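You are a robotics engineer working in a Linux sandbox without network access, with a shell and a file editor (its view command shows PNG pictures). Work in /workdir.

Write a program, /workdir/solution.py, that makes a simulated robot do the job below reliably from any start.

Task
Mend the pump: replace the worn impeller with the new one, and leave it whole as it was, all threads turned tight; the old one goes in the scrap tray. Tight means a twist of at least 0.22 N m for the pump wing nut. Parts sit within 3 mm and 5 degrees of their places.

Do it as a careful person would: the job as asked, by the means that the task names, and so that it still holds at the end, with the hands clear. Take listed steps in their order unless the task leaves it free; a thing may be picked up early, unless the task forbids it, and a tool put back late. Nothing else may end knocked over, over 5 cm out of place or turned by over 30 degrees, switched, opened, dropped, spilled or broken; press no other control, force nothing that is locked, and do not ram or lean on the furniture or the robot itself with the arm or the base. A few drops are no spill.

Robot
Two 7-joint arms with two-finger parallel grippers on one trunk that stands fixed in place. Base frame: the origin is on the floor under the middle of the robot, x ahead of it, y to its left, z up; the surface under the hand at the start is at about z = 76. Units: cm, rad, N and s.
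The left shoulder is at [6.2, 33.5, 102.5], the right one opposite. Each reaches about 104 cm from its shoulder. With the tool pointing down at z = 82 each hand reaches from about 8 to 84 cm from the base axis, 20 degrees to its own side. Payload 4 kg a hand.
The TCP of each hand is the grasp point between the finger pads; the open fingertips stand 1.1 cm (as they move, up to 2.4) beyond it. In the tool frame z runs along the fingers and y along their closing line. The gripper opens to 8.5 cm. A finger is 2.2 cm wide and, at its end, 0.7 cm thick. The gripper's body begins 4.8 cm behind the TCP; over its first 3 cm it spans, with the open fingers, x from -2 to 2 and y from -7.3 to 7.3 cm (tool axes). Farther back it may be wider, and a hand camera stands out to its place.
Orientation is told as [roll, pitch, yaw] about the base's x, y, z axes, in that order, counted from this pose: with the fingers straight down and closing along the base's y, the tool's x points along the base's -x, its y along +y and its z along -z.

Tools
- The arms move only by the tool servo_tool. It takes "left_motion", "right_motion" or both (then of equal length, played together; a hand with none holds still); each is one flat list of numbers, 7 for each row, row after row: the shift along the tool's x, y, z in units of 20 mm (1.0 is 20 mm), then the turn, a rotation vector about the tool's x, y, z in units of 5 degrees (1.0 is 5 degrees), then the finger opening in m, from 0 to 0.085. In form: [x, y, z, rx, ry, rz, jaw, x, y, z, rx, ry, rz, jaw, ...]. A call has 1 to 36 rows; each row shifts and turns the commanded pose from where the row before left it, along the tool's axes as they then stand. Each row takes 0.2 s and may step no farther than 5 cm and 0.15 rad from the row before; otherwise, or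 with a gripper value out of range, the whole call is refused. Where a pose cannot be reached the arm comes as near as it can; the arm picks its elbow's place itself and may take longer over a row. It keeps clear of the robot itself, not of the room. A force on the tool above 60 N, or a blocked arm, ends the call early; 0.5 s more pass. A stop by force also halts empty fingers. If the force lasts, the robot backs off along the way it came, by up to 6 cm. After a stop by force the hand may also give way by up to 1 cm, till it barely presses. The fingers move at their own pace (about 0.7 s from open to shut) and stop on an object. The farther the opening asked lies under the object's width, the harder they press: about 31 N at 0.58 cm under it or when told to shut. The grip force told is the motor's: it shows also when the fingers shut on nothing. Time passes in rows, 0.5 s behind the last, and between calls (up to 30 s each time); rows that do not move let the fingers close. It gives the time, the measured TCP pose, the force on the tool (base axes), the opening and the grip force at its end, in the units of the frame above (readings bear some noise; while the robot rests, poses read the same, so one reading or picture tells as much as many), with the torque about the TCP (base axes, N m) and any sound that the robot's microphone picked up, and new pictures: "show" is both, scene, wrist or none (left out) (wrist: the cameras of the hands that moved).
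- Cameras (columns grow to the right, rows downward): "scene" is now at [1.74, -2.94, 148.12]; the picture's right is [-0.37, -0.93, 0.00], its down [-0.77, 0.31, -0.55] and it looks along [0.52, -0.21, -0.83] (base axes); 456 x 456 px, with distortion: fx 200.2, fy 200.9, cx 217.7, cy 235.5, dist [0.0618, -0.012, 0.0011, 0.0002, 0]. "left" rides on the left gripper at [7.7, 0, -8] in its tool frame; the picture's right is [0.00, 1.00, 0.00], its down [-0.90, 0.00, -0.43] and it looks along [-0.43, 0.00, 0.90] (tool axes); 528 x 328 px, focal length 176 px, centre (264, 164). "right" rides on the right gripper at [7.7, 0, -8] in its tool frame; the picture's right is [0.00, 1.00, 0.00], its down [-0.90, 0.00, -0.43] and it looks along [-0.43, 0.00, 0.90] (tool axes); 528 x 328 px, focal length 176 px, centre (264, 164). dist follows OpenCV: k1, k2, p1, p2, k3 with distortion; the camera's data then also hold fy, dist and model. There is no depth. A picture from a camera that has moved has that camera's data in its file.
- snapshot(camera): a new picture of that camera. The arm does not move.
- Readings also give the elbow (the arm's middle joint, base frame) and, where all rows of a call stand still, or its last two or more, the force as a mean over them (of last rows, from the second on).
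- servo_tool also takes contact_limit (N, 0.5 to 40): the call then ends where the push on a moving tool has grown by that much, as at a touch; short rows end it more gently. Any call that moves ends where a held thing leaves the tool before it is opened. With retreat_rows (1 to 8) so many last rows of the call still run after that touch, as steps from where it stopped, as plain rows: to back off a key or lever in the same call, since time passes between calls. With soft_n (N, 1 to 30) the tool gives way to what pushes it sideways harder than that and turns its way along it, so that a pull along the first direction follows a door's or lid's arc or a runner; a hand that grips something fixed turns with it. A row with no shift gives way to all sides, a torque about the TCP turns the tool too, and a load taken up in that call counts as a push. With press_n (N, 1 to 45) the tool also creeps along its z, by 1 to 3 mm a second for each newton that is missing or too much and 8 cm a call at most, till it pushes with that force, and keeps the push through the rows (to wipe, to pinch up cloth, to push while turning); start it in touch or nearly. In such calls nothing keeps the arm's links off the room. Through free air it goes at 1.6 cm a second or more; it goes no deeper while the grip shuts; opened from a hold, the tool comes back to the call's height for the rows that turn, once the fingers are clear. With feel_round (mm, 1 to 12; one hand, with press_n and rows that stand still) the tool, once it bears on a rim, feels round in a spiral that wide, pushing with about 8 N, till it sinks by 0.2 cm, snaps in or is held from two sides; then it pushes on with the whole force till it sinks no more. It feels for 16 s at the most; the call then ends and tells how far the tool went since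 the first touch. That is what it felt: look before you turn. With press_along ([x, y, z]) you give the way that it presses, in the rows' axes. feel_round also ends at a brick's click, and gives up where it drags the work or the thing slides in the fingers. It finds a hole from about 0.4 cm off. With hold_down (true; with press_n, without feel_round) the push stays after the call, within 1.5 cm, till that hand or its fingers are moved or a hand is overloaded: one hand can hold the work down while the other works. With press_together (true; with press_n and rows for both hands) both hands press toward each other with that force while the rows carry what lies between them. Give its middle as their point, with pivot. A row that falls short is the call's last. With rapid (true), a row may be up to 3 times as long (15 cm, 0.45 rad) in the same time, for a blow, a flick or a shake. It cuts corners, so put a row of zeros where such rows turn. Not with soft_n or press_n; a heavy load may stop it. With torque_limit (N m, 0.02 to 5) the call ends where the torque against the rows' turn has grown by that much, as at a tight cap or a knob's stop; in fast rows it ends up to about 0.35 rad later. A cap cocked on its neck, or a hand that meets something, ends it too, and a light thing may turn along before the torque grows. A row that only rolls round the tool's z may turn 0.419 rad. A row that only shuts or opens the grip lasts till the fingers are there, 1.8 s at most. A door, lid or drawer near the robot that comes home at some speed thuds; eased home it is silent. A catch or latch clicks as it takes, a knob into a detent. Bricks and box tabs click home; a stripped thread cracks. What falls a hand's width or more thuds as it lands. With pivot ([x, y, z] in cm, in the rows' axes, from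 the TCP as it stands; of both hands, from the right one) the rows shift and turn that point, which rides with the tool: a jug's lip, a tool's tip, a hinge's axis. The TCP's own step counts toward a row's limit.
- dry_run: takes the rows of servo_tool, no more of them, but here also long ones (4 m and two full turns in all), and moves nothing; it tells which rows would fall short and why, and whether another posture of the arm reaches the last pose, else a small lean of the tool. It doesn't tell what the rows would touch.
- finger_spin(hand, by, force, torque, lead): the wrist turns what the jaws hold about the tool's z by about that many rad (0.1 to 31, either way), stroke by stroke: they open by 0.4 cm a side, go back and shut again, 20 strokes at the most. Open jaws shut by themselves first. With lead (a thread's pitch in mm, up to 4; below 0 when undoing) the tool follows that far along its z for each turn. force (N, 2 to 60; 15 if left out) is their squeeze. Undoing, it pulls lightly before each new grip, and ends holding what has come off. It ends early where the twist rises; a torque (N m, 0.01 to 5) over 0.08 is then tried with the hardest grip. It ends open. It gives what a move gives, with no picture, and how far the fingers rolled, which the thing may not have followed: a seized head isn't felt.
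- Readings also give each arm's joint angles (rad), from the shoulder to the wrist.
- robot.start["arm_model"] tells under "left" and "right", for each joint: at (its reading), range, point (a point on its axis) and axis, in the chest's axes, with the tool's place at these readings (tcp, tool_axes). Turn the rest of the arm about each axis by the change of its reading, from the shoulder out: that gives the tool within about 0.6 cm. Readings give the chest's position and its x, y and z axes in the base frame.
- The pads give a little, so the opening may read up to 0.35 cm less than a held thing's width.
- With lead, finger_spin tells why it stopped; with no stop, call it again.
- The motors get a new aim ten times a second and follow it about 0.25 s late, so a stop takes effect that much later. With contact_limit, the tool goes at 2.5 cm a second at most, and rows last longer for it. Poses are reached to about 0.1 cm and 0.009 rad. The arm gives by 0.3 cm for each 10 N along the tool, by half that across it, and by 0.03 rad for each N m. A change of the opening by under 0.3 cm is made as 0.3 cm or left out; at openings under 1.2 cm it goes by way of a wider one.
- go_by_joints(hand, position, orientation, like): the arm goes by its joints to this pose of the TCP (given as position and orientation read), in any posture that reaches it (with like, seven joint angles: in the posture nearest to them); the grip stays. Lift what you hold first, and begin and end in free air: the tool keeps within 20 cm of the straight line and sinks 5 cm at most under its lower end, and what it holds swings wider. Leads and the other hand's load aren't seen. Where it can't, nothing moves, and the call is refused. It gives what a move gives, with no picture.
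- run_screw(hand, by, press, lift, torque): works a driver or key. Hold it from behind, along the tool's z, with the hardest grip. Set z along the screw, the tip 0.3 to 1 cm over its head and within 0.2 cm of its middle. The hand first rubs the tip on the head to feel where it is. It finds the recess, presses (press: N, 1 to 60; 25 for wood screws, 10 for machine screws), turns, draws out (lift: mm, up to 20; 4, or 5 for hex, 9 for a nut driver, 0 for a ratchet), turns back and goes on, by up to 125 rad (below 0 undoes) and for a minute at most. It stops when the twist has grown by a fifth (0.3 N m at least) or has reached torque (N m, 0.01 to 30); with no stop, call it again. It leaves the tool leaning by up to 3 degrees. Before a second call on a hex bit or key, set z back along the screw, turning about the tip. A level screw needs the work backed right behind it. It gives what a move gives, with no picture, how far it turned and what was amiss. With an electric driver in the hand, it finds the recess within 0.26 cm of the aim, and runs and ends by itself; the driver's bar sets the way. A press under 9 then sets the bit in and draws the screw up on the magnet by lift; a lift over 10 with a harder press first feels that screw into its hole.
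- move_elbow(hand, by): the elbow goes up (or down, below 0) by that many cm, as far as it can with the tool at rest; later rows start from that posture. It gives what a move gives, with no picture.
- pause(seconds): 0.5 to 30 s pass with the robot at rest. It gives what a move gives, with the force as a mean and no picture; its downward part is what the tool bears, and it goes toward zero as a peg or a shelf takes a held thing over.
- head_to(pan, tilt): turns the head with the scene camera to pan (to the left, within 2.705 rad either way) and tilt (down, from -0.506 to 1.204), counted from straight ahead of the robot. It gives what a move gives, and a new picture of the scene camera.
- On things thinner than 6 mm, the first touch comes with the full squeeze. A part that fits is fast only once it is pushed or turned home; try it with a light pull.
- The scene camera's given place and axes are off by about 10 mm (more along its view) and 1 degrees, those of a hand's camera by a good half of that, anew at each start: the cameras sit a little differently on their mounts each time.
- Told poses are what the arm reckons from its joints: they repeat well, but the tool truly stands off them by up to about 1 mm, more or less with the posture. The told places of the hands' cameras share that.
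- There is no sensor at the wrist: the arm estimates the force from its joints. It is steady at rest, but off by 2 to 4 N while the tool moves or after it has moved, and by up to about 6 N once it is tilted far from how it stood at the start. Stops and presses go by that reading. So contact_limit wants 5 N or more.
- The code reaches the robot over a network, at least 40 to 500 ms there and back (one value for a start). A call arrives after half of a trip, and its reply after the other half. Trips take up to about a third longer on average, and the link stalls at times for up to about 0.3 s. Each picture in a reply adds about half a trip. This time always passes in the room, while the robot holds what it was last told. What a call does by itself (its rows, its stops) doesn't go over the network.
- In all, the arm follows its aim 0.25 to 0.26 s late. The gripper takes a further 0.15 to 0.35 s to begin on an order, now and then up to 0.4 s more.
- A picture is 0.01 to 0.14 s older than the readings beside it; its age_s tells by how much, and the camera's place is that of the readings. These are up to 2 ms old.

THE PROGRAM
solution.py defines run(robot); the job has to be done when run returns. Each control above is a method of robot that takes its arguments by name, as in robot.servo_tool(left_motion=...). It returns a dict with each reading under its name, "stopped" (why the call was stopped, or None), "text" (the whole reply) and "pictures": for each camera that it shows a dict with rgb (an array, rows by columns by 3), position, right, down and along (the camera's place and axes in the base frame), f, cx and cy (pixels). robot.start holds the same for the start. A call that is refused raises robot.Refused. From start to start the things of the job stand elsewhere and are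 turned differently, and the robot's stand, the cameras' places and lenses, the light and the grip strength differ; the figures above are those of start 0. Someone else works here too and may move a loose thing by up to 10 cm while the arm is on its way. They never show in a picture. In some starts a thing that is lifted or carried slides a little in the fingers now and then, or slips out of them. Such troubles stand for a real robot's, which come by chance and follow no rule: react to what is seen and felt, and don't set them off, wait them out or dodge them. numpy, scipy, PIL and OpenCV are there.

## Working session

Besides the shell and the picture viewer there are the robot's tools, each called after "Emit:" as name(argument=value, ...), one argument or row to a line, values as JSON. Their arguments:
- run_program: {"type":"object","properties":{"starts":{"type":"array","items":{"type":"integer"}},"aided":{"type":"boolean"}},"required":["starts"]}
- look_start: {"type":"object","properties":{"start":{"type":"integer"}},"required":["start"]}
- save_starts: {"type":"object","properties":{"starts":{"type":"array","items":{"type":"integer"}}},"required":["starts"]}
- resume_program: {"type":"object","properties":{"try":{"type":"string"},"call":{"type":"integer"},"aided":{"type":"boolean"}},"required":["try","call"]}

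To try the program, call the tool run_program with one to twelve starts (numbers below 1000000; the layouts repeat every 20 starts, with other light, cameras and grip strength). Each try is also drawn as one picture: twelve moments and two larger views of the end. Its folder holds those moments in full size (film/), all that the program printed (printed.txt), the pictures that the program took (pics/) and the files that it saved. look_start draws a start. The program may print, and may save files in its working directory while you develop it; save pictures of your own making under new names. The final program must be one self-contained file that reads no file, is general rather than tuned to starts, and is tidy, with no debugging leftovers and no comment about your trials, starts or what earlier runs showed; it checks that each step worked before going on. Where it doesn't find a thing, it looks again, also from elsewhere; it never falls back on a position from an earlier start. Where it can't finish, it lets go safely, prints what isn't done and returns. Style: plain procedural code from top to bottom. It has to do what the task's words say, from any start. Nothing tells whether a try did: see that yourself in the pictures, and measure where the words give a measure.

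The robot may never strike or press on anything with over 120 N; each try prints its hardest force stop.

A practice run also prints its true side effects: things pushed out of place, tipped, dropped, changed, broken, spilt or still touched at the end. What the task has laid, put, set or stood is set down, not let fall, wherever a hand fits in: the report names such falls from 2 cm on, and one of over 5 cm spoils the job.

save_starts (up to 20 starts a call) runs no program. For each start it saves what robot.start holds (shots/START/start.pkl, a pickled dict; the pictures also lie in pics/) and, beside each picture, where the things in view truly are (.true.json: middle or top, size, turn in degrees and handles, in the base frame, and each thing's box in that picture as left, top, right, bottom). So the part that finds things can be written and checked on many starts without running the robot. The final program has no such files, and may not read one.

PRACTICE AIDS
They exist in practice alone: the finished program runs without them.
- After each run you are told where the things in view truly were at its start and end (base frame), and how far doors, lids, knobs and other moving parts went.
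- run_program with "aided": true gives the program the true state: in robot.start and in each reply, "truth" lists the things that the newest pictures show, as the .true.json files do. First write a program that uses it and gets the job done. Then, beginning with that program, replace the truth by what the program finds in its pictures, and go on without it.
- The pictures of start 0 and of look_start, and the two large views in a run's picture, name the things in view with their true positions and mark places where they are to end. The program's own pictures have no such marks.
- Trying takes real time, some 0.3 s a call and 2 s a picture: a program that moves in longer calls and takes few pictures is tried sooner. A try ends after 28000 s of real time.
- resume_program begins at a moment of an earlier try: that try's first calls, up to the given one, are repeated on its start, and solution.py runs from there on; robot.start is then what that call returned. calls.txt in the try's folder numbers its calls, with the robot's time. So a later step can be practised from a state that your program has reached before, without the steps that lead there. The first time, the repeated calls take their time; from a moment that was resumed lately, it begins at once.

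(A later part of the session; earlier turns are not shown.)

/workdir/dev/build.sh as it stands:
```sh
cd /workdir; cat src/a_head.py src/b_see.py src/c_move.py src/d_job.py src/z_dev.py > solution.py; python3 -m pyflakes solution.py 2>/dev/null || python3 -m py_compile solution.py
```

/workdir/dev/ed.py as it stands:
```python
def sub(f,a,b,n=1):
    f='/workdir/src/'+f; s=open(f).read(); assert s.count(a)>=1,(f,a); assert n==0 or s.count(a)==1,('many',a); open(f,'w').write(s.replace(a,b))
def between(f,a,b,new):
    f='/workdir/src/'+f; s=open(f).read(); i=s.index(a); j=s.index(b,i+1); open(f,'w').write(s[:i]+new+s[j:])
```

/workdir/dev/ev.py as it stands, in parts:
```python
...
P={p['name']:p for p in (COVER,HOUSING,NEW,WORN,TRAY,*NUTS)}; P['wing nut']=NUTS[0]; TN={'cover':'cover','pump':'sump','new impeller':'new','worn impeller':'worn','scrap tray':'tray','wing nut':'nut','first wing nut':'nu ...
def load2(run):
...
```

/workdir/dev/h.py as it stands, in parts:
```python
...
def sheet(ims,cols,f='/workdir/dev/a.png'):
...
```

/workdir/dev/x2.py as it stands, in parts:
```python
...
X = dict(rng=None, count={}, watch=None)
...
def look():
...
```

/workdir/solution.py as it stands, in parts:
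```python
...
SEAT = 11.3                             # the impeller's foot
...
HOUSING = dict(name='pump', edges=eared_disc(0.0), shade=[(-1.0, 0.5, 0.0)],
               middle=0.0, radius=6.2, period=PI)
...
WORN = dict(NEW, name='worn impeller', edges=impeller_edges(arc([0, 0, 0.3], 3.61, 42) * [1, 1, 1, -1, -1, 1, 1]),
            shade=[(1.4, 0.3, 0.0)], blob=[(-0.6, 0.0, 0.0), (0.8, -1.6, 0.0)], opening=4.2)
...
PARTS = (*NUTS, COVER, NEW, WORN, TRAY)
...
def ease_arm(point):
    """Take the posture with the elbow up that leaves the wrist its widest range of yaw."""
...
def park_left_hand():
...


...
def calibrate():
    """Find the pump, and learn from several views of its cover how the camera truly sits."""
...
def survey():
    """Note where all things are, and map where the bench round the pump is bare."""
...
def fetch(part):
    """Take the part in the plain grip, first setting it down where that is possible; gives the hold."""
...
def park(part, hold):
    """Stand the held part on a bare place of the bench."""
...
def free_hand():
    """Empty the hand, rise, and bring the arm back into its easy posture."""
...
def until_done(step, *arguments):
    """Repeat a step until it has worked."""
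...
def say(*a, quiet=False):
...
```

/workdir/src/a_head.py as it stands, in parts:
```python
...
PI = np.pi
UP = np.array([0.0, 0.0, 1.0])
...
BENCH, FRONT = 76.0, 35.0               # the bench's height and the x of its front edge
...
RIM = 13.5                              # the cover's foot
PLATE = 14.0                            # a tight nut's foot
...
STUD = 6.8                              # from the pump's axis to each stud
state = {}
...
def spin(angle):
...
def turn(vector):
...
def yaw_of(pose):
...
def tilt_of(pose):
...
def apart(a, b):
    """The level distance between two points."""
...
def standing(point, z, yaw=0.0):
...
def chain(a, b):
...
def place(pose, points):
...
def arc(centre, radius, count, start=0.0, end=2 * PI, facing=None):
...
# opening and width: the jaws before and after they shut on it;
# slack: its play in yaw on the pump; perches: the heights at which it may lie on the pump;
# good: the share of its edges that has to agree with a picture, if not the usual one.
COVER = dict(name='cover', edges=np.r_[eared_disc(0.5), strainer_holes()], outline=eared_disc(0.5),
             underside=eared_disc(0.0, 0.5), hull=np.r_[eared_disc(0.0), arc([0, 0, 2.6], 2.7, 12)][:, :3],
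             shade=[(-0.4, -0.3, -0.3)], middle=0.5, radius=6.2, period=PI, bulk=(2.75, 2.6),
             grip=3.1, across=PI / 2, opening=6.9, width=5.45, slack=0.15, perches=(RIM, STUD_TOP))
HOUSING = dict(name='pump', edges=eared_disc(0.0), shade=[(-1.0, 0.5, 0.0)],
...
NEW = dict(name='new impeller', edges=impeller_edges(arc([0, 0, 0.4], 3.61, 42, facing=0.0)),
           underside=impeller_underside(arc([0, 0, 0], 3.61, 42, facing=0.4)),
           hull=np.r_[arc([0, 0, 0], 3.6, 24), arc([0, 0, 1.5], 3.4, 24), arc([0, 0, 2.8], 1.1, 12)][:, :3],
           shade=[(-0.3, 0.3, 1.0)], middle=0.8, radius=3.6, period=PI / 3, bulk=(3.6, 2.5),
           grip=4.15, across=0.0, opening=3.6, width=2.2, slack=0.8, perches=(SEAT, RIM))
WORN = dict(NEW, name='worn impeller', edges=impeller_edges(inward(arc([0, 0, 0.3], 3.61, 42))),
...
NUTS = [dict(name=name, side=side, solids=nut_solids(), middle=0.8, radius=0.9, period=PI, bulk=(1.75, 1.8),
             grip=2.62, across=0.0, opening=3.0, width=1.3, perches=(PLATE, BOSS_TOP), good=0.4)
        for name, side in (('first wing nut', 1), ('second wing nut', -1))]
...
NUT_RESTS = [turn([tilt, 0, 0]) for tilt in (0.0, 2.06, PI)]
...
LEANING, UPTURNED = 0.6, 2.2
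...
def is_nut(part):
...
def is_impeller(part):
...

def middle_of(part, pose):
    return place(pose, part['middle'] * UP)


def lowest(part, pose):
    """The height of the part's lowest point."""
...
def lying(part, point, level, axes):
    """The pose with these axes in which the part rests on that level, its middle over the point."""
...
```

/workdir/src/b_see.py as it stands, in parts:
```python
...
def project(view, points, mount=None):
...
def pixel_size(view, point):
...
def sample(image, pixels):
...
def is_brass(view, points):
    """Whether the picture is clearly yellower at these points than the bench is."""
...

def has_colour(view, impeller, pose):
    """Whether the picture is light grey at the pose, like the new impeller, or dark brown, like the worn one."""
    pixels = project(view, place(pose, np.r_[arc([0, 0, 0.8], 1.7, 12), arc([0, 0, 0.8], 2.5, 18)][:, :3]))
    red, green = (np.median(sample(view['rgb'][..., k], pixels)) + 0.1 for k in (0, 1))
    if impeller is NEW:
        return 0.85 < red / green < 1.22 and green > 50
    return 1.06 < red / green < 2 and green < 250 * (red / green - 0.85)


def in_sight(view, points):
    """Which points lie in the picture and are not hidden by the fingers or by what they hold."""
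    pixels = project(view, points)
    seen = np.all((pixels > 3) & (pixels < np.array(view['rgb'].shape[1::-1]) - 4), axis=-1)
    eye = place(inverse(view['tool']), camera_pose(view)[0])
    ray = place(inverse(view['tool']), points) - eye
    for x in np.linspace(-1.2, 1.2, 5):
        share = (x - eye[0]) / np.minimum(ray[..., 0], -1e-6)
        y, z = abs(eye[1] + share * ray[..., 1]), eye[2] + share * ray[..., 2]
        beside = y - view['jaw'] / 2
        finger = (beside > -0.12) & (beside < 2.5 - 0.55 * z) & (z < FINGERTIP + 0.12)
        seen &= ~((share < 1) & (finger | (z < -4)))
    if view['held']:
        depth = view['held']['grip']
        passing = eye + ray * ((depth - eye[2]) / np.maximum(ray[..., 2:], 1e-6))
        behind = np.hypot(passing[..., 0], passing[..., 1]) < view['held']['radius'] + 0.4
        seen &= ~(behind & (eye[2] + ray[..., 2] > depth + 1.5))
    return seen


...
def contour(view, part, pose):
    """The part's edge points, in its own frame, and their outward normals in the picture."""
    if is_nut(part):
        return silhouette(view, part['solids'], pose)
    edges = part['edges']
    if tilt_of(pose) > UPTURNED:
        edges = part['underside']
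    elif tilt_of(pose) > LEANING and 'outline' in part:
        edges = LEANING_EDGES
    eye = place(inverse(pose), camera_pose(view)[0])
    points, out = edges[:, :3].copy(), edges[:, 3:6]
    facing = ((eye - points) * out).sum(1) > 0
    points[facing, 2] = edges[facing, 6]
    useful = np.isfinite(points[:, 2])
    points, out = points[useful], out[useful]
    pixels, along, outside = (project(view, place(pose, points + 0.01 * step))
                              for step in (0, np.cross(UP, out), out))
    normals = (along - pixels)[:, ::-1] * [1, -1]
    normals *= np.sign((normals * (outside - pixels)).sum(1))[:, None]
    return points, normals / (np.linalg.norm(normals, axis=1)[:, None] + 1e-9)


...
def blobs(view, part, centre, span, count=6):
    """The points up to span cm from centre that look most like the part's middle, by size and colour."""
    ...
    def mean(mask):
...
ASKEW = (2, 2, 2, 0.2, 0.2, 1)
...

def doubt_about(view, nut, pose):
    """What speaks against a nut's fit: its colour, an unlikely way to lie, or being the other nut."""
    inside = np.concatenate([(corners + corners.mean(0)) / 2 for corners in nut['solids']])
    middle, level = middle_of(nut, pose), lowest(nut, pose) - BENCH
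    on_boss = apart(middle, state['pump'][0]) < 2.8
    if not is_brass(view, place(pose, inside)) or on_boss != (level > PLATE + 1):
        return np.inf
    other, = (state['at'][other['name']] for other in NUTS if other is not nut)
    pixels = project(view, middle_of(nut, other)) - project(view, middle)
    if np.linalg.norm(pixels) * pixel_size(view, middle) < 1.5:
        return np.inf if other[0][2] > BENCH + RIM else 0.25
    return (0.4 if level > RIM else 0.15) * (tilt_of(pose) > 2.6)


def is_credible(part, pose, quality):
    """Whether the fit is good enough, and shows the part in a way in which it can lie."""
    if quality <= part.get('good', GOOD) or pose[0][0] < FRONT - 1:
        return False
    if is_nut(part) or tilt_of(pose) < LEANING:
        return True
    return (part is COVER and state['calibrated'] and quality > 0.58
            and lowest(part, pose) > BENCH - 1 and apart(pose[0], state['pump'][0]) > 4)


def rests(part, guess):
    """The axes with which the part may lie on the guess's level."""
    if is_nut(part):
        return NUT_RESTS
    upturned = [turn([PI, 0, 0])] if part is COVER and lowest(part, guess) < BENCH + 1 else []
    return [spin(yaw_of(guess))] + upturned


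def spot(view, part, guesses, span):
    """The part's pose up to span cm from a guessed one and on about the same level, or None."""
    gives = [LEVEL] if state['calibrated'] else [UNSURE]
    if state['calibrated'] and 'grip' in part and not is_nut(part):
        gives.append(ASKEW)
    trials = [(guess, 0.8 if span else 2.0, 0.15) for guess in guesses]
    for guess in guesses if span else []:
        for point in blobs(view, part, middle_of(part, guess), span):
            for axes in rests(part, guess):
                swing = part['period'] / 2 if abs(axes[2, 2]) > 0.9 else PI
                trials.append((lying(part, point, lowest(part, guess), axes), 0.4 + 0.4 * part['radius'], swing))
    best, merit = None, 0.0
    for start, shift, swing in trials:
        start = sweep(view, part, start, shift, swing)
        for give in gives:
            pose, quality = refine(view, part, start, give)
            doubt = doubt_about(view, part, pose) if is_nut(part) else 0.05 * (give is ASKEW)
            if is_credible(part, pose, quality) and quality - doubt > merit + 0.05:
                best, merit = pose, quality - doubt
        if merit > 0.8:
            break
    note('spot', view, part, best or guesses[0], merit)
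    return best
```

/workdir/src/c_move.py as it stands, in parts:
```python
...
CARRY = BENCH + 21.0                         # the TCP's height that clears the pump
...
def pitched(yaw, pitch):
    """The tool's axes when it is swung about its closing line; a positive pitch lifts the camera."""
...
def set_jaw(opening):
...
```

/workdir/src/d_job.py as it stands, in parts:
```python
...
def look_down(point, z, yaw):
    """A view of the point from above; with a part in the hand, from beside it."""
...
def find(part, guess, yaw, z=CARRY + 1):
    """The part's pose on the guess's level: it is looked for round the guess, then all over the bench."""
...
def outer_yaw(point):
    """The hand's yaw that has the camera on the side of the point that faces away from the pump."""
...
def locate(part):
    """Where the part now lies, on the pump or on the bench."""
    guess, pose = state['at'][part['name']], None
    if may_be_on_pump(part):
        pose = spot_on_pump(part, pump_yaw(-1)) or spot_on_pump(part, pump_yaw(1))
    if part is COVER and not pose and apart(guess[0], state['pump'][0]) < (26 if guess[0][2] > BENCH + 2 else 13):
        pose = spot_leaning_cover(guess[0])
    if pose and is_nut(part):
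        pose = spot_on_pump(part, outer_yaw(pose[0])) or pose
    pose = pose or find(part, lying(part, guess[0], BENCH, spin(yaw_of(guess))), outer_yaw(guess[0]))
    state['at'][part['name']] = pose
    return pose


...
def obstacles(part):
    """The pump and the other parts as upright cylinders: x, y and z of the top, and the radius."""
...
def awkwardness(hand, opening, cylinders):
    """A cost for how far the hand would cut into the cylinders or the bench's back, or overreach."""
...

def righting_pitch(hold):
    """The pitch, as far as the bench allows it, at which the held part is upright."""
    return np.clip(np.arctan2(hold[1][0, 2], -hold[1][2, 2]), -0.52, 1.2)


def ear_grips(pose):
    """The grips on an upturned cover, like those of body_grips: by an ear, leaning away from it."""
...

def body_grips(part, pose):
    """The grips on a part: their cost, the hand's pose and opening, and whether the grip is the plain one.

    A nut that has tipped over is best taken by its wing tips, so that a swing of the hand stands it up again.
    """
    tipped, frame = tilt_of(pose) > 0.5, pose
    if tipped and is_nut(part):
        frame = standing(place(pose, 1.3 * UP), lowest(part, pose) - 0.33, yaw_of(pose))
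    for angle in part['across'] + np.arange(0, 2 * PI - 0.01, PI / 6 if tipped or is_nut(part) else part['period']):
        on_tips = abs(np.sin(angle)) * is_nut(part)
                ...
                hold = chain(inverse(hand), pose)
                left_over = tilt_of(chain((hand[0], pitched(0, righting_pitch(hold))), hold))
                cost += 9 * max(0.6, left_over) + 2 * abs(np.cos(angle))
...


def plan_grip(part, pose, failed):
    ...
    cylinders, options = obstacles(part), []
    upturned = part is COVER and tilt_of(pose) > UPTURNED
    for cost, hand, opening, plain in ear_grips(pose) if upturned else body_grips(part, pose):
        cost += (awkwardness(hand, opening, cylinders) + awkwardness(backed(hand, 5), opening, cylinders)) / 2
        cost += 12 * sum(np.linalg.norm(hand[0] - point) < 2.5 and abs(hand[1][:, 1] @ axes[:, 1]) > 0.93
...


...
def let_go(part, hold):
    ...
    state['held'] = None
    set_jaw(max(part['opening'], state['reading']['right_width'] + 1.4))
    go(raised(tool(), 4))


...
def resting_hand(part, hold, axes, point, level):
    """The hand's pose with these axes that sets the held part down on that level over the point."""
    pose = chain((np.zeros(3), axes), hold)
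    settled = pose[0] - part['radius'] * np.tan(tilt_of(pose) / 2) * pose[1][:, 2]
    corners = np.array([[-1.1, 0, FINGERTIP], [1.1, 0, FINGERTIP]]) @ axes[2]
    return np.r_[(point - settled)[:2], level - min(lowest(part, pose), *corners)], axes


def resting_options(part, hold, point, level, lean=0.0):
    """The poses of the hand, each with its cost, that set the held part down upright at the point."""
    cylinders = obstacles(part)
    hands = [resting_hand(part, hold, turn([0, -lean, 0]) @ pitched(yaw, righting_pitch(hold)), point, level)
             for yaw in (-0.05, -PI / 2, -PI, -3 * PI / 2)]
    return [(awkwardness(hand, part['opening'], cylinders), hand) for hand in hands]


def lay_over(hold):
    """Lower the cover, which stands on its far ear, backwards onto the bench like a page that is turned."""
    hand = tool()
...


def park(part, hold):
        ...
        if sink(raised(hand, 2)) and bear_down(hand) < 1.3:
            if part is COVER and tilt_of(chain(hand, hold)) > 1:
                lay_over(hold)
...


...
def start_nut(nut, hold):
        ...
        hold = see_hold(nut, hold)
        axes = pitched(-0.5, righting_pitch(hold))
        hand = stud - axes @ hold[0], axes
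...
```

View /workdir/dev/a.png

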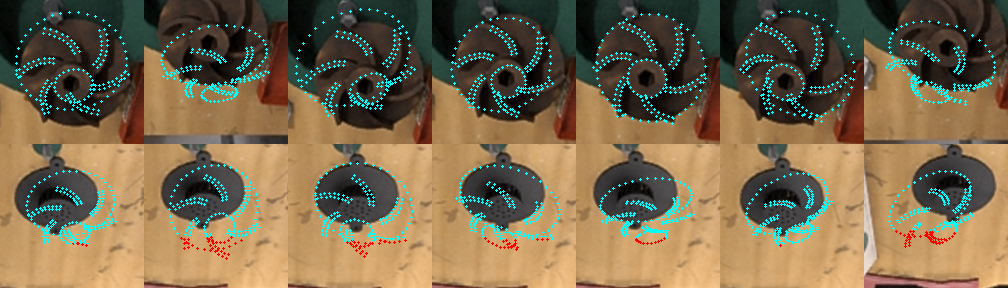

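```bash
cd /workdir; python3 - <<'EOF'
exec(open('/workdir/dev/ed.py').read())
f='a_head.py'
sub(f,'''# slack: its play in yaw''','''# swing: the least and the greatest pitch of the hand when it turns the part over on the bench;
# slack: its play in yaw''')
sub(f,"width=5.45, slack","width=5.45, swing=(-0.6, 1.2), slack")
sub(f,"width=2.2, slack","width=2.2, swing=(-0.7, 1.35), slack")
sub(f,"width=1.3, perches","width=1.3, swing=(-0.52, 1.2), perches")
f='b_see.py'
sub(f,'''    return (part is COVER and state['calibrated'] and quality > 0.58
''','''    return ((part is COVER or tilt_of(pose) > UPTURNED) and state['calibrated'] and quality > 0.58
''')
between(f,'def rests(','def spot(','''def rests(part, guess):
    """The axes with which the part may lie on the guess's level."""
    if is_nut(part):
        return NUT_RESTS
    ways = [spin(yaw_of(guess))]
    if 'underside' in part and lowest(part, guess) < BENCH + 1:
        ways.append(turn([PI, 0, 0]))
    if is_impeller(part):
        ways += [turn(spin(k * PI / 3) @ [0.35, 0, 0]) for k in range(6)]
    return ways


''')
sub(f,'''        for point in blobs(view, part, middle_of(part, guess), span):
            for axes in rests(part, guess):
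''','''        for point in blobs(view, part, middle_of(part, guess), span):
            for axes in rests(part, guess) if has_colour(view, part, point) else []:
''')
sub(f,'''            doubt = doubt_about(view, part, pose) if is_nut(part) else 0.05 * (give is ASKEW)
''','''            doubt = doubt_about(view, part, pose) + 0.05 * (give is ASKEW)
''')
between(f,'def has_colour','def in_sight','''def has_colour(view, part, middle):
    """Tell the impellers apart round this point: the new one is light grey, the worn one dark brown."""
    if not is_impeller(part):
        return True
    pixels = project(view, np.r_[arc(middle, 1.7, 12), arc(middle, 2.5, 18)][:, :3])
    red, green = (np.median(sample(view['rgb'][..., k], pixels)) + 0.1 for k in (0, 1))
    if part is NEW:
        return 0.85 < red / green < 1.22 and green > 50
    return 1.06 < red / green < 2 and green < 250 * (red / green - 0.85)


''')
between(f,'def doubt_about','def is_credible','''def doubt_about(view, part, pose):
    """What speaks against a fit: its colour, an unlikely way to lie, or being the other nut."""
    middle, level = middle_of(part, pose), lowest(part, pose) - BENCH
    if not is_nut(part):
        return 0.1 * (tilt_of(pose) > UPTURNED) if has_colour(view, part, middle) else np.inf
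    inside = np.concatenate([(corners + corners.mean(0)) / 2 for corners in part['solids']])
    on_boss = apart(middle, state['pump'][0]) < 2.8
    if not is_brass(view, place(pose, inside)) or on_boss != (level > PLATE + 1):
        return np.inf
    other, = (state['at'][nut['name']] for nut in NUTS if nut is not part)
    pixels = project(view, middle_of(part, other)) - project(view, middle)
    if np.linalg.norm(pixels) * pixel_size(view, middle) < 1.5:
        return np.inf if other[0][2] > BENCH + RIM else 0.25
    return (0.4 if level > RIM else 0.15) * (tilt_of(pose) > 2.6)


''')
f='d_job.py'
sub(f,'''    pose = pose or find(part, lying(part, guess[0], BENCH, spin(yaw_of(guess))), outer_yaw(guess[0]))
''','''    pose = pose or find(part, lying(part, guess[0], BENCH, spin(yaw_of(guess))), outer_yaw(guess[0]))
    if is_upturned(part, pose):
        pose = spot(look_down(pose[0], CARRY, outer_yaw(pose[0])), part, [pose], 3) or pose
''')
between(f,'def righting_pitch','def body_grips','''def righting_pitch(part, hold):
    """The pitch, as far as the bench allows it, at which the held part is upright.

    A part that was taken from straight above while it lay upside down cannot be righted, and stays so.
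    """
    pitch = np.arctan2(hold[1][0, 2], -hold[1][2, 2])
    return 0.0 if abs(pitch) > 3 else np.clip(pitch, *part['swing'])


def rim_grips(part, pose):
    """The grips on an upturned part, like those of body_grips: the cover by an ear, an impeller across its disc.

    A leaning hand can turn the part over; an upright one can only carry it to where there is room for that.
    """
    out, pads, opening, step = (STUD, [-0.65, 0, 1.45], 3.8, PI) if part is COVER else (0, [0, 0, 0.9], 8.5, PI / 6)
    frame = chain(pose, (0.25 * UP, turn([PI, 0, 0])))
    for angle in np.arange(0, 2 * PI - 0.01, step):
        for cost, pitch in ((0, part['swing'][0]), (8, 0)):
            axes = pitched(angle + PI, pitch)
            yield cost, chain(frame, (spin(angle) @ [out, 0, 0] - axes @ pads, axes)), opening, False


''')
sub(f,"pitched(0, righting_pitch(hold))","pitched(0, righting_pitch(part, hold))")
sub(f,"pitched(-0.5, righting_pitch(hold))","pitched(-0.5, righting_pitch(nut, hold))")
sub(f,'''    upturned = part is COVER and tilt_of(pose) > UPTURNED
    for cost, hand, opening, plain in ear_grips(pose) if upturned else body_grips(part, pose):
''','''    for cost, hand, opening, plain in (rim_grips if is_upturned(part, pose) else body_grips)(part, pose):
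''')
sub(f,"set_jaw(max(part['opening'], state['reading']['right_width'] + 1.4))","set_jaw(np.clip(state['reading']['right_width'] + 1.4, part['opening'], 8.5))")
sub(f,'''    settled = pose[0] - part['radius'] * np.tan(tilt_of(pose) / 2) * pose[1][:, 2]
''','''    falling = 0 if tilt_of(pose) > UPTURNED else tilt_of(pose)
    settled = pose[0] - part['radius'] * np.tan(falling / 2) * pose[1][:, 2]
''')
between(f,'def resting_options','def lay_over','''def resting_options(part, hold, point, level, lean=0.0):
    """The poses of the hand, each with its cost, that set the held part down at the point, upright if that can be."""
    cylinders, pitch = obstacles(part), righting_pitch(part, hold)
    stays_upturned = is_upturned(part, chain((point, pitched(0, pitch)), hold))
    hands = [resting_hand(part, hold, turn([0, -lean, 0]) @ pitched(yaw, pitch), point, level)
             for yaw in ([-0.3] if stays_upturned else [-0.05, -PI / 2, -PI, -3 * PI / 2])]
    return [(awkwardness(hand, part['opening'], cylinders), hand) for hand in hands]


''')
sub(f,"if part is COVER and tilt_of(chain(hand, hold)) > 1:","if part is COVER and 1 < tilt_of(chain(hand, hold)) < UPTURNED:")
sub('a_head.py','''def middle_of(part''','''def is_upturned(part, pose):
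    return 'underside' in part and tilt_of(pose) > UPTURNED


def middle_of(part''')
sub('b_see.py','''    if tilt_of(pose) > UPTURNED:
        edges = part['underside']''','''    if is_upturned(part, pose):
        edges = part['underside']''')
EOF
cat > dev/t10.py <<'EOF'
# re-run spot on noted impeller spots and on the failures; compare with truth
exec(open('dev/redo.py').read().split("if __name__=='__main__':")[0])
def note(*a): LAST.append(a[-1])
LAST=[]
for d in sys.argv[1:]:
    V,N=load2(d); py=round([n for n in N if n['tag']=='cal'][-1]['pose'][0][1]*2)/2
    state.update(pump=standing([53,py],BENCH,-PI/2),calibrated=True)
    seen=set()
    for n in N:
        if 'impeller' not in n['part'] or n['tag']!='spot' or n['shot']>70: continue
        v=V[n['shot']]; part=P[n['part']]; state['mount']=n['mount']; z=n['pose'][0][2]
        t=[t for t in v['truth'] if n['part'] in t['name'] and 'centre' in t]
        key=(n['part'],tuple(np.round(t[0]['centre'])) if t else None, v['tool'][0][2]>92,n['quality']>0 or n['shot'])
        if key in seen: continue
        seen.add(key)
        if z>80: gs,span=[chain(state['pump'],(h*UP,np.eye(3))) for h in part['perches']],12
        else: gs,span=[standing(n['pose'][0]+[1,1,0],BENCH)],(18 if v['tool'][0][2]>92 else 3)
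        t0=time.time(); pose=spot(v,part,gs,span)
        e='' if pose is None or not t else 'err %.2f tilt %d/%d'%(apart(place(pose,1.4*UP),t[0]['centre']),np.degrees(tilt_of(pose)),t[0]['tilt'])
        if pose is None and (n['quality']>0 ) or (pose is not None and (not t or tilt_of(pose)>0.1 or apart(place(pose,1.4*UP),t[0]['centre'])>0.35)):
            print(d,n['shot'],n['part'],'old %.2f new %.2f'%(n['quality'],LAST[-1]),e,'%.1fs'%(time.time()-t0),'' if t else 'NO TRUTH',flush=True)
EOF
(python3 dev/t10.py 029_start0 029_start1 029_start3 029_start5 029_start14 > dev/o1.txt 2>&1 &) ; python3 dev/t10.py 029_start8 029_start11 029_start16 029_start17 029_start19; sleep 20; cat dev/o1.txt
```

```text
029_start8 26 worn impeller old 0.00 new 0.62 err 0.04 tilt 22/23 3.5s 
029_start8 27 worn impeller old 0.00 new 0.73 err 0.11 tilt 22/23 11.2s 
029_start8 36 worn impeller old 0.68 new 0.00  1.3s 
029_start8 37 worn impeller old 0.81 new 0.00  0.1s NO TRUTH
029_start11 28 worn impeller old 0.00 new 0.69 err 0.04 tilt 179/180 3.2s 
029_start11 29 worn impeller old 0.00 new 0.73 err 0.08 tilt 179/180 1.6s 
029_start11 30 worn impeller old 0.00 new 0.90 err 0.08 tilt 179/180 0.2s 
029_start11 34 worn impeller old 0.00 new 0.77 err 0.08 tilt 179/180 1.7s 
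029_start11 36 worn impeller old 0.00 new 0.70 err 0.11 tilt 171/180 1.5s 
029_start16 25 worn impeller old 0.69 new 0.69 err 0.07 tilt 15/16 0.9s 
029_start16 26 worn impeller old 0.55 new 0.52 err 0.13 tilt 12/16 1.7s 
029_start17 38 new impeller old 0.89 new 0.89 err 0.03 tilt 17/19 0.2s 
029_start17 39 new impeller old 0.98 new 0.92 err 0.06 tilt 18/19 0.1s 
029_start19 24 worn impeller old 0.62 new 0.62 err 0.12 tilt 12/12 5.6s 
029_start0 47 new impeller old 0.61 new 0.00  0.0s 
029_start0 48 new impeller old 0.57 new 0.00  0.1s 
029_start1 29 worn impeller old 0.73 new 0.00  2.8s 
029_start1 30 worn impeller old 0.77 new 0.00  0.1s 
029_start1 32 worn impeller old 0.71 new 0.00  0.1s NO TRUTH
029_start1 53 new impeller old 0.87 new 0.87 err 0.35 tilt 0/0 0.0s 
029_start1 64 new impeller old 0.00 new 0.90 err 0.16 tilt 179/180 0.2s 
029_start1 67 new impeller old 0.00 new 0.77 err 0.16 tilt 179/180 1.4s 
029_start1 70 new impeller old 0.00 new 0.66 err 0.20 tilt 179/180 2.1s 
029_start5 9 new impeller old 0.80 new 0.80 err 0.38 tilt 0/0 0.5s 
```

```bash
cd /workdir; cat > dev/x5.py <<'EOF'

LIMIT = {p['name']: 0 for p in PARTS}
def unload(part):
    park(part, fetch(part)); return True
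def _run(robot):
    state.update(robot=robot, reading=robot.start, jaw=8.5, held=None, calibrated=False, at={}, tried=[], strokes={nut['name']: 0 for nut in NUTS})
    park_left_hand(); ease_arm([46, -26, 112]); calibrate(); survey()
    for s in [(take_off_nut, NUTS[0]), (take_off_nut, NUTS[1]), (take_off_cover,)]: until_done(*s)
    out = []
    try:
        for k in range(CYCLES):
            for part, s in ((WORN, (scrap_worn_impeller,)), (NEW, (put_in_new_impeller,)), (NEW, (unload, NEW)), (WORN, (install, WORN, SEAT, 2.8, HOUSING))):
                LIMIT[part['name']] = X['count'].get(part['name'], 0) + 1
                say('STEP', k, s[0].__name__); until_done(*s); out.append(1)
        free_hand()
    except Trouble as t:
        say('TROUBLE', t); print(t); look()
    print(len(out), X['count'])
EOF
bash dev/build.sh; cat dev/x2.py dev/x5.py >> solution.py; echo "SEED = 2; CYCLES = 3" >> solution.py
```

```text
(no output)
```

Emit:
run_program(
  starts=[1,8,11,14],
  aided=true,
)

```text
start 1: the program ran to its end; ended at 2690 s after 1623 calls; force stops 0; side effects: wj pu worn was dropped, not set down; picture: runs/030_start1/film.png
truly, at the start (base frame, cm): new impeller middle [43.1, -39.8, 77.4], turned -123.0 degrees; strainer cover middle [53.0, -17.5, 90.8], turned -90.0 degrees; pump wing nut middle [53.0, -10.7, 90.9], turned -90.0 degrees; pump wing nut middle [53.0, -24.3, 90.9], turned -90.0 degrees; scrap tray top [56.0, -36.6, 76.4], turned -82.0 degrees; spare sump pump middle [54.3, -17.5, 83.4], turned -90.0 degrees; labels drawer middle [75.6, 9.2, 123.9], slid to 0.0 (shut 0.0, open 11.2)
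truly, at the end (base frame, cm): new impeller middle [44.0, 0.0, 77.4], turned 60.0 degrees; strainer cover middle [51.0, 10.5, 77.3], turned -90.0 degrees; pump wing nut middle [50.8, -1.5, 76.9], turned 180.0 degrees; pump wing nut middle [44.5, -31.0, 76.9], turned 180.0 degrees; worn impeller middle [54.8, -26.5, 77.4], turned -108.0 degrees; scrap tray top [56.2, -37.7, 76.4], turned -80.0 degrees; pump leaflet middle [73.6, 6.5, 89.3], turned -91.0 degrees; spare sump pump middle [54.3, -17.5, 83.4], turned -90.0 degrees; labels drawer middle [75.6, 9.2, 123.9], slid to 0.0 (shut 0.0, open 11.2); sunflower drawer middle [75.6, 19.7, 123.9], slid to 0.0 (shut 0.0, open 11.2); oily rag middle [58.0, 43.9, 76.7], its own corners [[45.7, 55.1, 76.5], [45.9, 34.3, 76.3], [69.6, 32.0, 76.3], [70.2, 55.7, 76.5]], 85% lying open; dill drawer middle [75.6, 9.2, 136.3], slid to -0.0 (shut 0.0, open 11.2)
truly, parts that move: labels drawer slides from 0 (shut) to 112 (open) mm: 0 at the start, 0 to 0 on the way, 0 at the end; can press ram slides from 0 (shut) to 130 (open) mm: -0 at the start, -0 to -0 on the way, -0 at the end; boot dryer timer dial turns from 0 (shut) to 120 (open) degrees: 0 at the start, 0 to 0 on the way, 0 at the end; sunflower drawer slides from 0 (shut) to 112 (open) mm: 0 at the start, 0 to 0 on the way, 0 at the end; dill drawer slides from 0 (shut) to 112 (open) mm: -0 at the start, -0 to -0 on the way, -0 at the end
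the worn impeller is nowhere to be seen
8 {'worn impeller': 4, 'new impeller': 3}

start 8: the program ran to its end; ended at 1582 s after 770 calls; force stops 0; side effects: none; picture: runs/030_start8/film.png
truly, at the start (base frame, cm): new impeller middle [41.8, -35.7, 77.4], turned 36.0 degrees; strainer cover middle [53.0, -17.5, 90.8], turned -90.0 degrees; pump wing nut middle [53.0, -10.7, 90.9], turned -90.0 degrees; pump wing nut middle [53.0, -24.3, 90.9], turned -90.0 degrees; scrap tray top [67.9, -35.1, 76.4], turned -97.0 degrees; plant label middle [74.2, 9.0, 122.8], turned -92.0 degrees; plant label middle [74.2, 12.0, 122.8], turned -87.0 degrees; labels drawer middle [75.6, 9.2, 123.9], slid to 0.0 (shut 0.0, open 11.2); seed tin middle [73.3, 10.5, 129.6], turned -90.0 degrees; zinnia drawer middle [75.6, 9.2, 130.1], slid to 0.0 (shut 0.0, open 11.2); seed tin middle [73.3, 21.0, 123.4], turned -87.0 degrees; spare sump pump middle [54.3, -17.5, 83.4], turned -90.0 degrees; sunflower drawer middle [75.6, 19.7, 123.9], slid to 0.0 (shut 0.0, open 11.2); dill drawer middle [75.6, 9.2, 136.3], slid to -0.0 (shut 0.0, open 11.2); aster drawer middle [75.6, 19.7, 130.1], slid to -0.0 (shut 0.0, open 11.2); can press ram middle [78.8, -25.0, 121.1], slid to -0.0 (shut 0.0, open 13.0)
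truly, at the end (base frame, cm): new impeller middle [50.4, -42.5, 77.4], turned -120.0 degrees; strainer cover middle [51.0, 10.5, 77.3], turned -90.0 degrees; pump wing nut middle [51.0, -1.5, 76.9], turned 179.0 degrees; pump wing nut middle [50.6, -36.7, 76.9], turned 91.0 degrees; worn impeller middle [53.0, -17.5, 88.7], turned 31.0 degrees; scrap tray top [67.4, -35.0, 76.4], turned -97.0 degrees; spare sump pump middle [54.3, -17.5, 83.4], turned -90.0 degrees; can press ram middle [78.8, -25.0, 121.1], slid to -0.0 (shut 0.0, open 13.0); scrap tray middle [67.4, -35.0, 77.1], turned -97.0 degrees; oily rag middle [58.0, 43.9, 76.7], its own corners [[45.7, 55.1, 76.5], [45.9, 34.3, 76.3], [69.6, 32.0, 76.3], [70.2, 55.7, 76.5]], 85% lying open; seed tin middle [73.3, 21.0, 123.4], turned -87.0 degrees; pump leaflet middle [73.6, 6.5, 89.3], turned -90.0 degrees; seed tin middle [73.3, 21.0, 129.6], turned -88.0 degrees; sunflower drawer middle [75.6, 19.7, 123.9], slid to 0.0 (shut 0.0, open 11.2); plant label middle [74.2, 9.0, 122.8], turned -92.0 degrees
truly, parts that move: labels drawer slides from 0 (shut) to 112 (open) mm: 0 at the start, 0 to 0 on the way, 0 at the end; zinnia drawer slides from 0 (shut) to 112 (open) mm: 0 at the start, 0 to 0 on the way, 0 at the end; sunflower drawer slides from 0 (shut) to 112 (open) mm: 0 at the start, 0 to 0 on the way, 0 at the end; dill drawer slides from 0 (shut) to 112 (open) mm: -0 at the start, -0 to -0 on the way, -0 at the end; aster drawer slides from 0 (shut) to 112 (open) mm: -0 at the start, -0 to -0 on the way, -0 at the end; can press ram slides from 0 (shut) to 130 (open) mm: -0 at the start, -0 to -0 on the way, -0 at the end; boot dryer timer dial turns from 0 (shut) to 120 (open) degrees: 0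 at the start, 0 to 0 on the way, 0 at the end
12 {'worn impeller': 3, 'new impeller': 2}

start 11: the program ran to its end; ended at 1725 s after 978 calls; force stops 0; side effects: wj pu worn is still touched; picture: runs/030_start11/film.png
truly, at the start (base frame, cm): new impeller middle [39.6, -21.7, 77.4], turned -60.0 degrees; strainer cover middle [53.0, -17.5, 90.8], turned -90.0 degrees; pump wing nut middle [53.0, -10.7, 90.9], turned -90.0 degrees; pump wing nut middle [53.0, -24.3, 90.9], turned -90.0 degrees; scrap tray top [73.3, -27.8, 76.4], turned -90.0 degrees; spare sump pump middle [54.3, -17.5, 83.4], turned -90.0 degrees; labels drawer middle [75.6, 9.2, 123.9], slid to 0.0 (shut 0.0, open 11.2); pump leaflet middle [73.6, 6.5, 89.3], turned -90.0 degrees; zinnia drawer middle [75.6, 9.2, 130.1], slid to 0.0 (shut 0.0, open 11.2); sunflower drawer middle [75.6, 19.7, 123.9], slid to 0.0 (shut 0.0, open 11.2); can press ram middle [78.8, -25.0, 121.1], slid to -0.0 (shut 0.0, open 13.0); seed tin middle [73.3, 10.6, 135.8], turned -87.0 degrees; seed tin middle [73.3, 21.1, 129.6], turned -88.0 degrees; dill drawer middle [75.6, 9.2, 136.3], slid to -0.0 (shut 0.0, open 11.2); aster drawer middle [75.6, 19.7, 130.1], slid to -0.0 (shut 0.0, open 11.2); seed tin middle [73.3, 21.1, 135.8], turned -91.0 degrees
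truly, at the end (base frame, cm): new impeller middle [51.0, -42.5, 77.4], turned -60.0 degrees; strainer cover middle [51.0, 10.7, 77.3], turned -96.0 degrees; pump wing nut middle [51.1, -1.5, 76.9], turned 179.0 degrees; pump wing nut middle [51.0, -33.4, 76.9], turned 180.0 degrees; worn impeller middle [53.1, -17.6, 91.5], turned -92.0 degrees; scrap tray top [73.3, -27.8, 76.4], turned -90.0 degrees; spare sump pump middle [54.3, -17.5, 83.4], turned -90.0 degrees; scrap tray middle [73.3, -27.8, 77.1], turned -90.0 degrees; pump leaflet middle [73.6, 6.5, 89.3], turned -90.0 degrees; seed tin middle [73.3, 42.1, 123.4], turned -92.0 degrees; can press ram middle [78.8, -25.0, 121.1], slid to -0.0 (shut 0.0, open 13.0); seed tin middle [73.3, 31.6, 123.4], turned -91.0 degrees; poppy drawer middle [75.6, 40.8, 123.9], slid to -0.0 (shut 0.0, open 11.2); seed tin middle [73.3, 31.6, 129.6], turned -92.0 degrees; marigold drawer middle [75.6, 30.3, 123.9], slid to 0.0 (shut 0.0, open 11.2); oily rag middle [58.0, 43.9, 76.7], its own corners [[45.7, 55.1, 76.5], [45.9, 34.3, 76.3], [69.6, 32.0, 76.3], [70.2, 55.7, 76.5]], 85% lying open
truly, parts that move: labels drawer slides from 0 (shut) to 112 (open) mm: 0 at the start, 0 to 0 on the way, 0 at the end; zinnia drawer slides from 0 (shut) to 112 (open) mm: 0 at the start, 0 to 0 on the way, 0 at the end; sunflower drawer slides from 0 (shut) to 112 (open) mm: 0 at the start, 0 to 0 on the way, 0 at the end; can press ram slides from 0 (shut) to 130 (open) mm: -0 at the start, -0 to -0 on the way, -0 at the end; dill drawer slides from 0 (shut) to 112 (open) mm: -0 at the start, -0 to -0 on the way, -0 at the end; aster drawer slides from 0 (shut) to 112 (open) mm: -0 at the start, -0 to -0 on the way, -0 at the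 end; poppy drawer slides from 0 (shut) to 112 (open) mm: -0 at the start, -0 to -0 on the way, -0 at the end; marigold drawer slides from 0 (shut) to 112 (open) mm: 0 at the start, 0 to 0 on the way, 0 at the end
a step failed again and again
3 {'worn impeller': 2, 'new impeller': 2}

start 14: the program ran to its end; ended at 1246 s after 607 calls; force stops 0; side effects: wj pu impeller is still touched; picture: runs/030_start14/film.png
truly, at the start (base frame, cm): new impeller middle [45.4, -37.3, 77.4], turned 45.0 degrees; strainer cover middle [53.0, -22.5, 90.8], turned -90.0 degrees; pump wing nut middle [53.0, -15.7, 90.9], turned -90.0 degrees; pump wing nut middle [53.0, -29.3, 90.9], turned -90.0 degrees; scrap tray top [60.4, -45.3, 76.4], turned -83.0 degrees; spare sump pump middle [54.3, -22.5, 83.4], turned -90.0 degrees; labels drawer middle [75.6, 4.3, 123.9], slid to 0.0 (shut 0.0, open 11.2); pump leaflet middle [73.0, 0.1, 89.3], turned -90.0 degrees; can press ram middle [78.8, -30.0, 121.1], slid to -0.0 (shut 0.0, open 13.0); dill drawer middle [75.6, 4.3, 136.3], slid to -0.0 (shut 0.0, open 11.2)
truly, at the end (base frame, cm): new impeller middle [44.3, -4.1, 83.9], turned 105.0 degrees; strainer cover middle [51.1, 5.5, 77.3], turned -90.0 degrees; pump wing nut middle [50.9, -6.5, 76.9], turned 179.0 degrees; pump wing nut middle [49.1, -46.0, 76.9], turned 180.0 degrees; worn impeller middle [60.2, -45.3, 77.8], turned -60.0 degrees; scrap tray top [60.2, -45.3, 76.4], turned -83.0 degrees; spare sump pump middle [54.3, -22.5, 83.4], turned -90.0 degrees; pump leaflet middle [73.0, 0.1, 89.3], turned -90.0 degrees; oily rag middle [58.0, 38.9, 76.7], its own corners [[45.7, 50.1, 76.5], [45.9, 29.3, 76.3], [69.6, 27.0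, 76.3], [70.2, 50.7, 76.5]], 85% lying open
truly, parts that move: labels drawer slides from 0 (shut) to 112 (open) mm: 0 at the start, 0 to 0 on the way, 0 at the end; can press ram slides from 0 (shut) to 130 (open) mm: -0 at the start, -0 to -0 on the way, -0 at the end; dill drawer slides from 0 (shut) to 112 (open) mm: -0 at the start, -0 to -0 on the way, -0 at the end; boot dryer timer dial turns from 0 (shut) to 120 (open) degrees: 0 at the start, 0 to 0 on the way, 0 at the end
a step failed again and again
6 {'worn impeller': 3, 'new impeller': 2}
```

```bash
cd /workdir; for s in 1 11 14; do echo "=== $s"; grep -v '^      c' runs/030_start$s/log.txt | grep -E 'MISHAP|TRUTH|STEP|TROUBLE' | cut -c1-165 | head -42; done
```

```text
=== 1
422 STEP 0 scrap_worn_impeller
470 MISHAP scrap_worn_impeller FORCED worn impeller at [ 0.5 -3.7 21. ] [54.75, -28.89, 96.93] 3.72
483 TRUTH []
531 STEP 0 put_in_new_impeller
575 MISHAP put_in_new_impeller FORCED new impeller at [-0.1 -0.1 16.8] [52.99, -17.63, 92.44] 3.72
589 TRUTH [([-0.0, -0.0, 12.7], -150.0, 0)]
619 STEP 0 unload
660 STEP 0 install
815 MISHAP install FORCED worn impeller at [-0.5 -0.3 15.8] [52.5, -17.79, 93.28] 3.72
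828 TRUTH [([-0.1, 0.0, 12.7], -149.0, 0)]
929 MISHAP install the worn impeller does not go into its place [52.65, -17.51, 93.49] 2.24
1060 MISHAP install the worn impeller does not go into its place [52.43, -17.58, 93.53] 2.24
1187 MISHAP install the worn impeller does not go into its place [52.5, -17.54, 93.55] 2.24
1321 MISHAP install the worn impeller does not go into its place [52.44, -17.58, 93.4] 2.24
1394 STEP 1 scrap_worn_impeller
1456 STEP 1 put_in_new_impeller
1492 MISHAP put_in_new_impeller FORCED new impeller at [-9.  17.4 11.4] [44.08, -0.11, 93.77] 3.72
1505 TRUTH [([-9.8, 14.6, 1.4], 180.0, 0)]
1582 STEP 1 unload
1614 MISHAP unload FORCED new impeller at [-9.  17.5  8.5] [44.02, 0.06, 83.77] 3.72
1631 TRUTH [([-9.0, 16.3, 1.4], 119.0, 0)]
1667 STEP 1 install
1756 MISHAP install FORCED worn impeller at [ -1.9 -10.7  21. ] [52.45, -21.21, 96.99] 3.72
1766 TRUTH []
1947 MISHAP install the worn impeller does not go into its place [52.73, -17.87, 93.53] 2.24
2077 MISHAP install the worn impeller does not go into its place [52.52, -17.51, 93.56] 2.24
2214 MISHAP install the worn impeller does not go into its place [52.63, -17.75, 93.52] 2.24
2344 MISHAP install the worn impeller does not go into its place [52.58, -17.62, 93.6] 2.24
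2477 MISHAP install the worn impeller does not go into its place [53.13, -18.67, 93.56] 2.24
2559 STEP 2 scrap_worn_impeller
2599 MISHAP scrap_worn_impeller FORCED worn impeller at [  1.6 -11.3  21. ] [55.82, -36.37, 97.06] 3.72
2611 TRUTH [([1.8, -8.9, 1.4], -108.0, 180)]
2688 TROUBLE the worn impeller is nowhere to be seen
=== 11
412 STEP 0 scrap_worn_impeller
458 MISHAP scrap_worn_impeller FORCED worn impeller at [ 5.2 -6.5 21. ] [59.02, -25.02, 96.98] 3.72
468 TRUTH [([7.2, -7.8, 1.4], 69.0, 0)]
576 STEP 0 put_in_new_impeller
614 MISHAP put_in_new_impeller FORCED new impeller at [-13.4  -4.2  14.5] [39.58, -21.69, 97.02] 3.72
623 TRUTH [([-15.5, -4.6, 1.4], -60.0, 0)]
668 MISHAP put_in_new_impeller the fingers do not get round the new impeller [37.46, -22.11, 84.04] 3.64
725 STEP 0 unload
750 MISHAP unload FORCED new impeller at [-0.4 -3.6 21. ] [52.1, -28.22, 97.03] 3.72
762 TRUTH [([0.0, -0.0, 12.7], -27.0, 0)]
789 STEP 0 install
878 MISHAP install FORCED worn impeller at [ -9.  -18.   14.6] [43.96, -35.47, 97.04] 3.72
886 TRUTH [([-7.6, -20.4, 1.4], 58.0, 0)]
1124 MISHAP install the worn impeller does not go into its place [52.87, -17.57, 93.98] 2.24
1320 MISHAP install the worn impeller does not go into its place [52.28, -17.58, 93.3] 2.24
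1513 MISHAP install the worn impeller does not go into its place [52.56, -17.53, 94.08] 2.24
1723 MISHAP install the worn impeller does not go into its place [52.82, -17.6, 94.26] 2.24
1723 TROUBLE a step failed again and again
=== 14
417 STEP 0 scrap_worn_impeller
468 MISHAP scrap_worn_impeller FORCED worn impeller at [ 2.4 -7.6 21. ] [57.83, -37.8, 96.96] 3.74
480 TRUTH []
577 STEP 0 put_in_new_impeller
611 MISHAP put_in_new_impeller FORCED new impeller at [ -6.4 -12.3  21. ] [49.18, -29.9, 96.98] 3.74
622 TRUTH []
727 STEP 0 unload
765 STEP 0 install
859 MISHAP install FORCED worn impeller at [ 0.  -0.1 20.1] [52.89, -22.4, 95.2] 3.74
873 TRUTH [([0.0, 0.0, 12.7], 90.0, 0)]
921 STEP 1 scrap_worn_impeller
972 MISHAP scrap_worn_impeller FORCED worn impeller at [  7.  -22.7  11. ] [59.9, -45.21, 86.13] 3.74
986 TRUTH [([6.6, -22.7, 1.8], 57.0, 0)]
1085 STEP 1 put_in_new_impeller
1130 STEP 1 unload
1157 MISHAP unload FORCED new impeller at [-5.5 10.5 21. ] [43.93, -5.08, 97.07] 3.74
1170 TRUTH [([-4.9, 7.9, 1.4], -165.0, 180)]
1230 MISHAP unload a pose was out of reach [45.52, -4.82, 82.11] 7.1
1232 MISHAP unload a pose was out of reach [45.1, -4.77, 82.25] 7.1
1234 MISHAP unload a pose was out of reach [44.8, -4.66, 82.45] 7.1
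1236 MISHAP unload a pose was out of reach [44.41, -4.59, 82.67] 7.1
1238 MISHAP unload a pose was out of reach [43.87, -4.47, 82.88] 7.1
1239 MISHAP unload a pose was out of reach [43.56, -4.33, 83.07] 7.1
1241 MISHAP unload a pose was out of reach [43.12, -4.22, 83.26] 7.1
1243 MISHAP unload a pose was out of reach [42.73, -4.22, 83.45] 7.1
1244 MISHAP unload a pose was out of reach [42.39, -4.1, 83.63] 7.1
1244 TROUBLE a step failed again and again
```

```bash
cd /workdir; sed -n '/^1170 TRUTH/,/^1232/p' runs/030_start14/log.txt | cut -c1-170 | grep -vE 'q0.00' | tail -22; grep -v '^      c' runs/030_start1/log.txt | tail -16; cat > dev/t6.py <<'EOF'
exec(open('dev/redo.py').read().split("if __name__=='__main__':")[0])
ims=[]
V,N=load2('030_start1'); n=len(V)
for v in V[n-12:n-1]:
    state['mount']=v['mount']; c=project(v,np.array([54.8,-26.4,78.8])); M=np.array([[2,0,2*(55-c[0])],[0,2,2*(55-c[1])]])
    ims.append(cv2.warpAffine(v['rgb'],M,(220,220)).clip(0,255).astype(np.uint8)[...,::-1])
sheet(ims,6)
EOF
python3 dev/t6.py
```

```text
      c573 t1184 [52.9, -22.51, 98.0] [0.0, -0.002, 1.562] F[-1  0  2] T0.0 w8.51 q[ 0.4  0.3 -1.7]  
      c574 t1196 [43.98, -5.05, 98.03] [-0.002, 0.002, -1.093] F[-2  0  0] T0.03 w8.51 q[ 0.3 -0.6  1.2]  
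      c575 t1196 [43.98, -5.07, 98.06] [-0.002, 0.002, -1.094] F[-2  0  0] T0.03 w8.51 q[ 0.3 -0.6  1.2]  
1196    spot #77 new impeller [ 48.01 -14.7   78.8 ] -2.4 180.0 q0.86
      c576 t1198 [47.94, -14.71, 96.99] [0.0, 0.003, -1.006] F[1 0 1] T-0.02 w8.51 q[ 0.  -0.6  1.5]  
      c577 t1199 [48.05, -14.74, 97.0] [0.0, 0.0, -1.006] F[0 0 0] T-0.04 w8.51 q[ 0.  -0.6  1.5]  
1199    spot #78 new impeller [ 48.03 -14.67  78.81] -8.4 180.0 q0.90
      c579 t1200 [43.53, -11.05, 96.98] [0.002, -0.003, -0.667] F[-2 -1  0] T-0.01 w8.51 q[ 0.1 -0.7  1.7]  
      c580 t1206 [43.54, -11.06, 85.37] [0.002, -0.7, -0.675] F[-4 -3  2] T0.45 w8.51 q[ 0.8 -0.3  0.6]  
      c581 t1208 [45.51, -12.68, 82.25] [0.002, -0.7, -0.675] F[-4 -1  2] T0.35 w8.51 q[ 0.8 -0.2  0.5]  
      c582 t1209 [45.52, -12.66, 82.27] [0.002, -0.7, -0.675] F[-4 -1  2] T0.39 w8.51 q[ 0.8 -0.2  0.5]  
      c583 t1210 [45.62, -12.72, 82.28] [-0.009, -0.7, -0.658] F[-3  1  0] T0.06 w8.51 q[ 0.8 -0.2  0.5]  
      c584 t1211 [45.56, -12.69, 82.33] [0.003, -0.699, -0.675] F[-2 -2  2] T0.35 w8.51 q[ 0.8 -0.2  0.5]  
      c585 t1213 [47.6, -14.38, 79.23] [0.002, -0.699, -0.675] F[-1 -2  1] T0.19 w8.51 q[ 0.7 -0.2  0.5]  
      c586 t1215 [47.57, -14.38, 79.23] [0.002, -0.699, -0.675] F[-2 -2  1] T0.2 w7.1 q[ 0.7 -0.2  0.5]  
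      c587 t1217 [43.54, -11.12, 85.35] [0.002, -0.698, -0.675] F[-3 -1  1] T0.1 w7.1 q[ 0.8 -0.3  0.6]  
      c589 t1223 [45.31, -4.98, 96.99] [0.004, 0.0, -3.138] F[-1  1  0] T-0.07 w7.1 q[ 0.6 -0.1 -0.7]  
      c590 t1230 [45.52, -4.82, 82.11] [0.007, 1.295, -3.135] F[-5 -1  1] T0.22 w7.1 q[ 0.7 -0.7 -3.1]  
1230 MISHAP unload a pose was out of reach [45.52, -4.82, 82.11] 7.1
      c591 t1231 [45.51, -4.83, 82.12] [0.009, 1.293, -3.133] F[-5 -1  1] T0.2 w7.1 q[ 0.7 -0.7 -3.1]  
      c592 t1232 [45.1, -4.77, 82.25] [0.011, 1.293, -3.131] F[-4 -3  2] T0.27 w7.1 q[ 0.7 -0.7 -3.1]  
1232 MISHAP unload a pose was out of reach [45.1, -4.77, 82.25] 7.1
2599 MISHAP scrap_worn_impeller FORCED worn impeller at [  1.6 -11.3  21. ] [55.82, -36.37, 97.06] 3.72
2611 TRUTH [([1.8, -8.9, 1.4], -108.0, 180)]
2611    spot #240 scrap tray [ 56.2  -37.77  76.16] -80.2 0.1 q1.00
2614    spot #241 worn impeller [ 53.03 -17.55  87.3 ] -89.6 0.0 q0.00
2625    spot #242 worn impeller [ 53.03 -17.55  87.3 ] -89.6 0.0 q0.00
2636    spot #243 worn impeller [ 55.82 -36.37  76.  ] 0.0 0.0 q0.00
2644    spot #244 worn impeller [ 55.82 -36.37  76.  ] 0.0 0.0 q0.00
2648    spot #245 worn impeller [ 51. -30.  76.] 0.0 0.0 q0.00
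2654    spot #246 worn impeller [ 51. -48.  76.] 0.0 0.0 q0.00
2660    spot #247 worn impeller [ 51. -12.  76.] 0.0 0.0 q0.00
2664    spot #248 worn impeller [51.  6. 76.] 0.0 0.0 q0.00
2671    spot #249 worn impeller [ 51. -30.  76.] 0.0 0.0 q0.00
2676    spot #250 worn impeller [ 51. -48.  76.] 0.0 0.0 q0.00
2684    spot #251 worn impeller [ 51. -12.  76.] 0.0 0.0 q0.00
2688    spot #252 worn impeller [51.  6. 76.] 0.0 0.0 q0.00
2688 TROUBLE the worn impeller is nowhere to be seen
```

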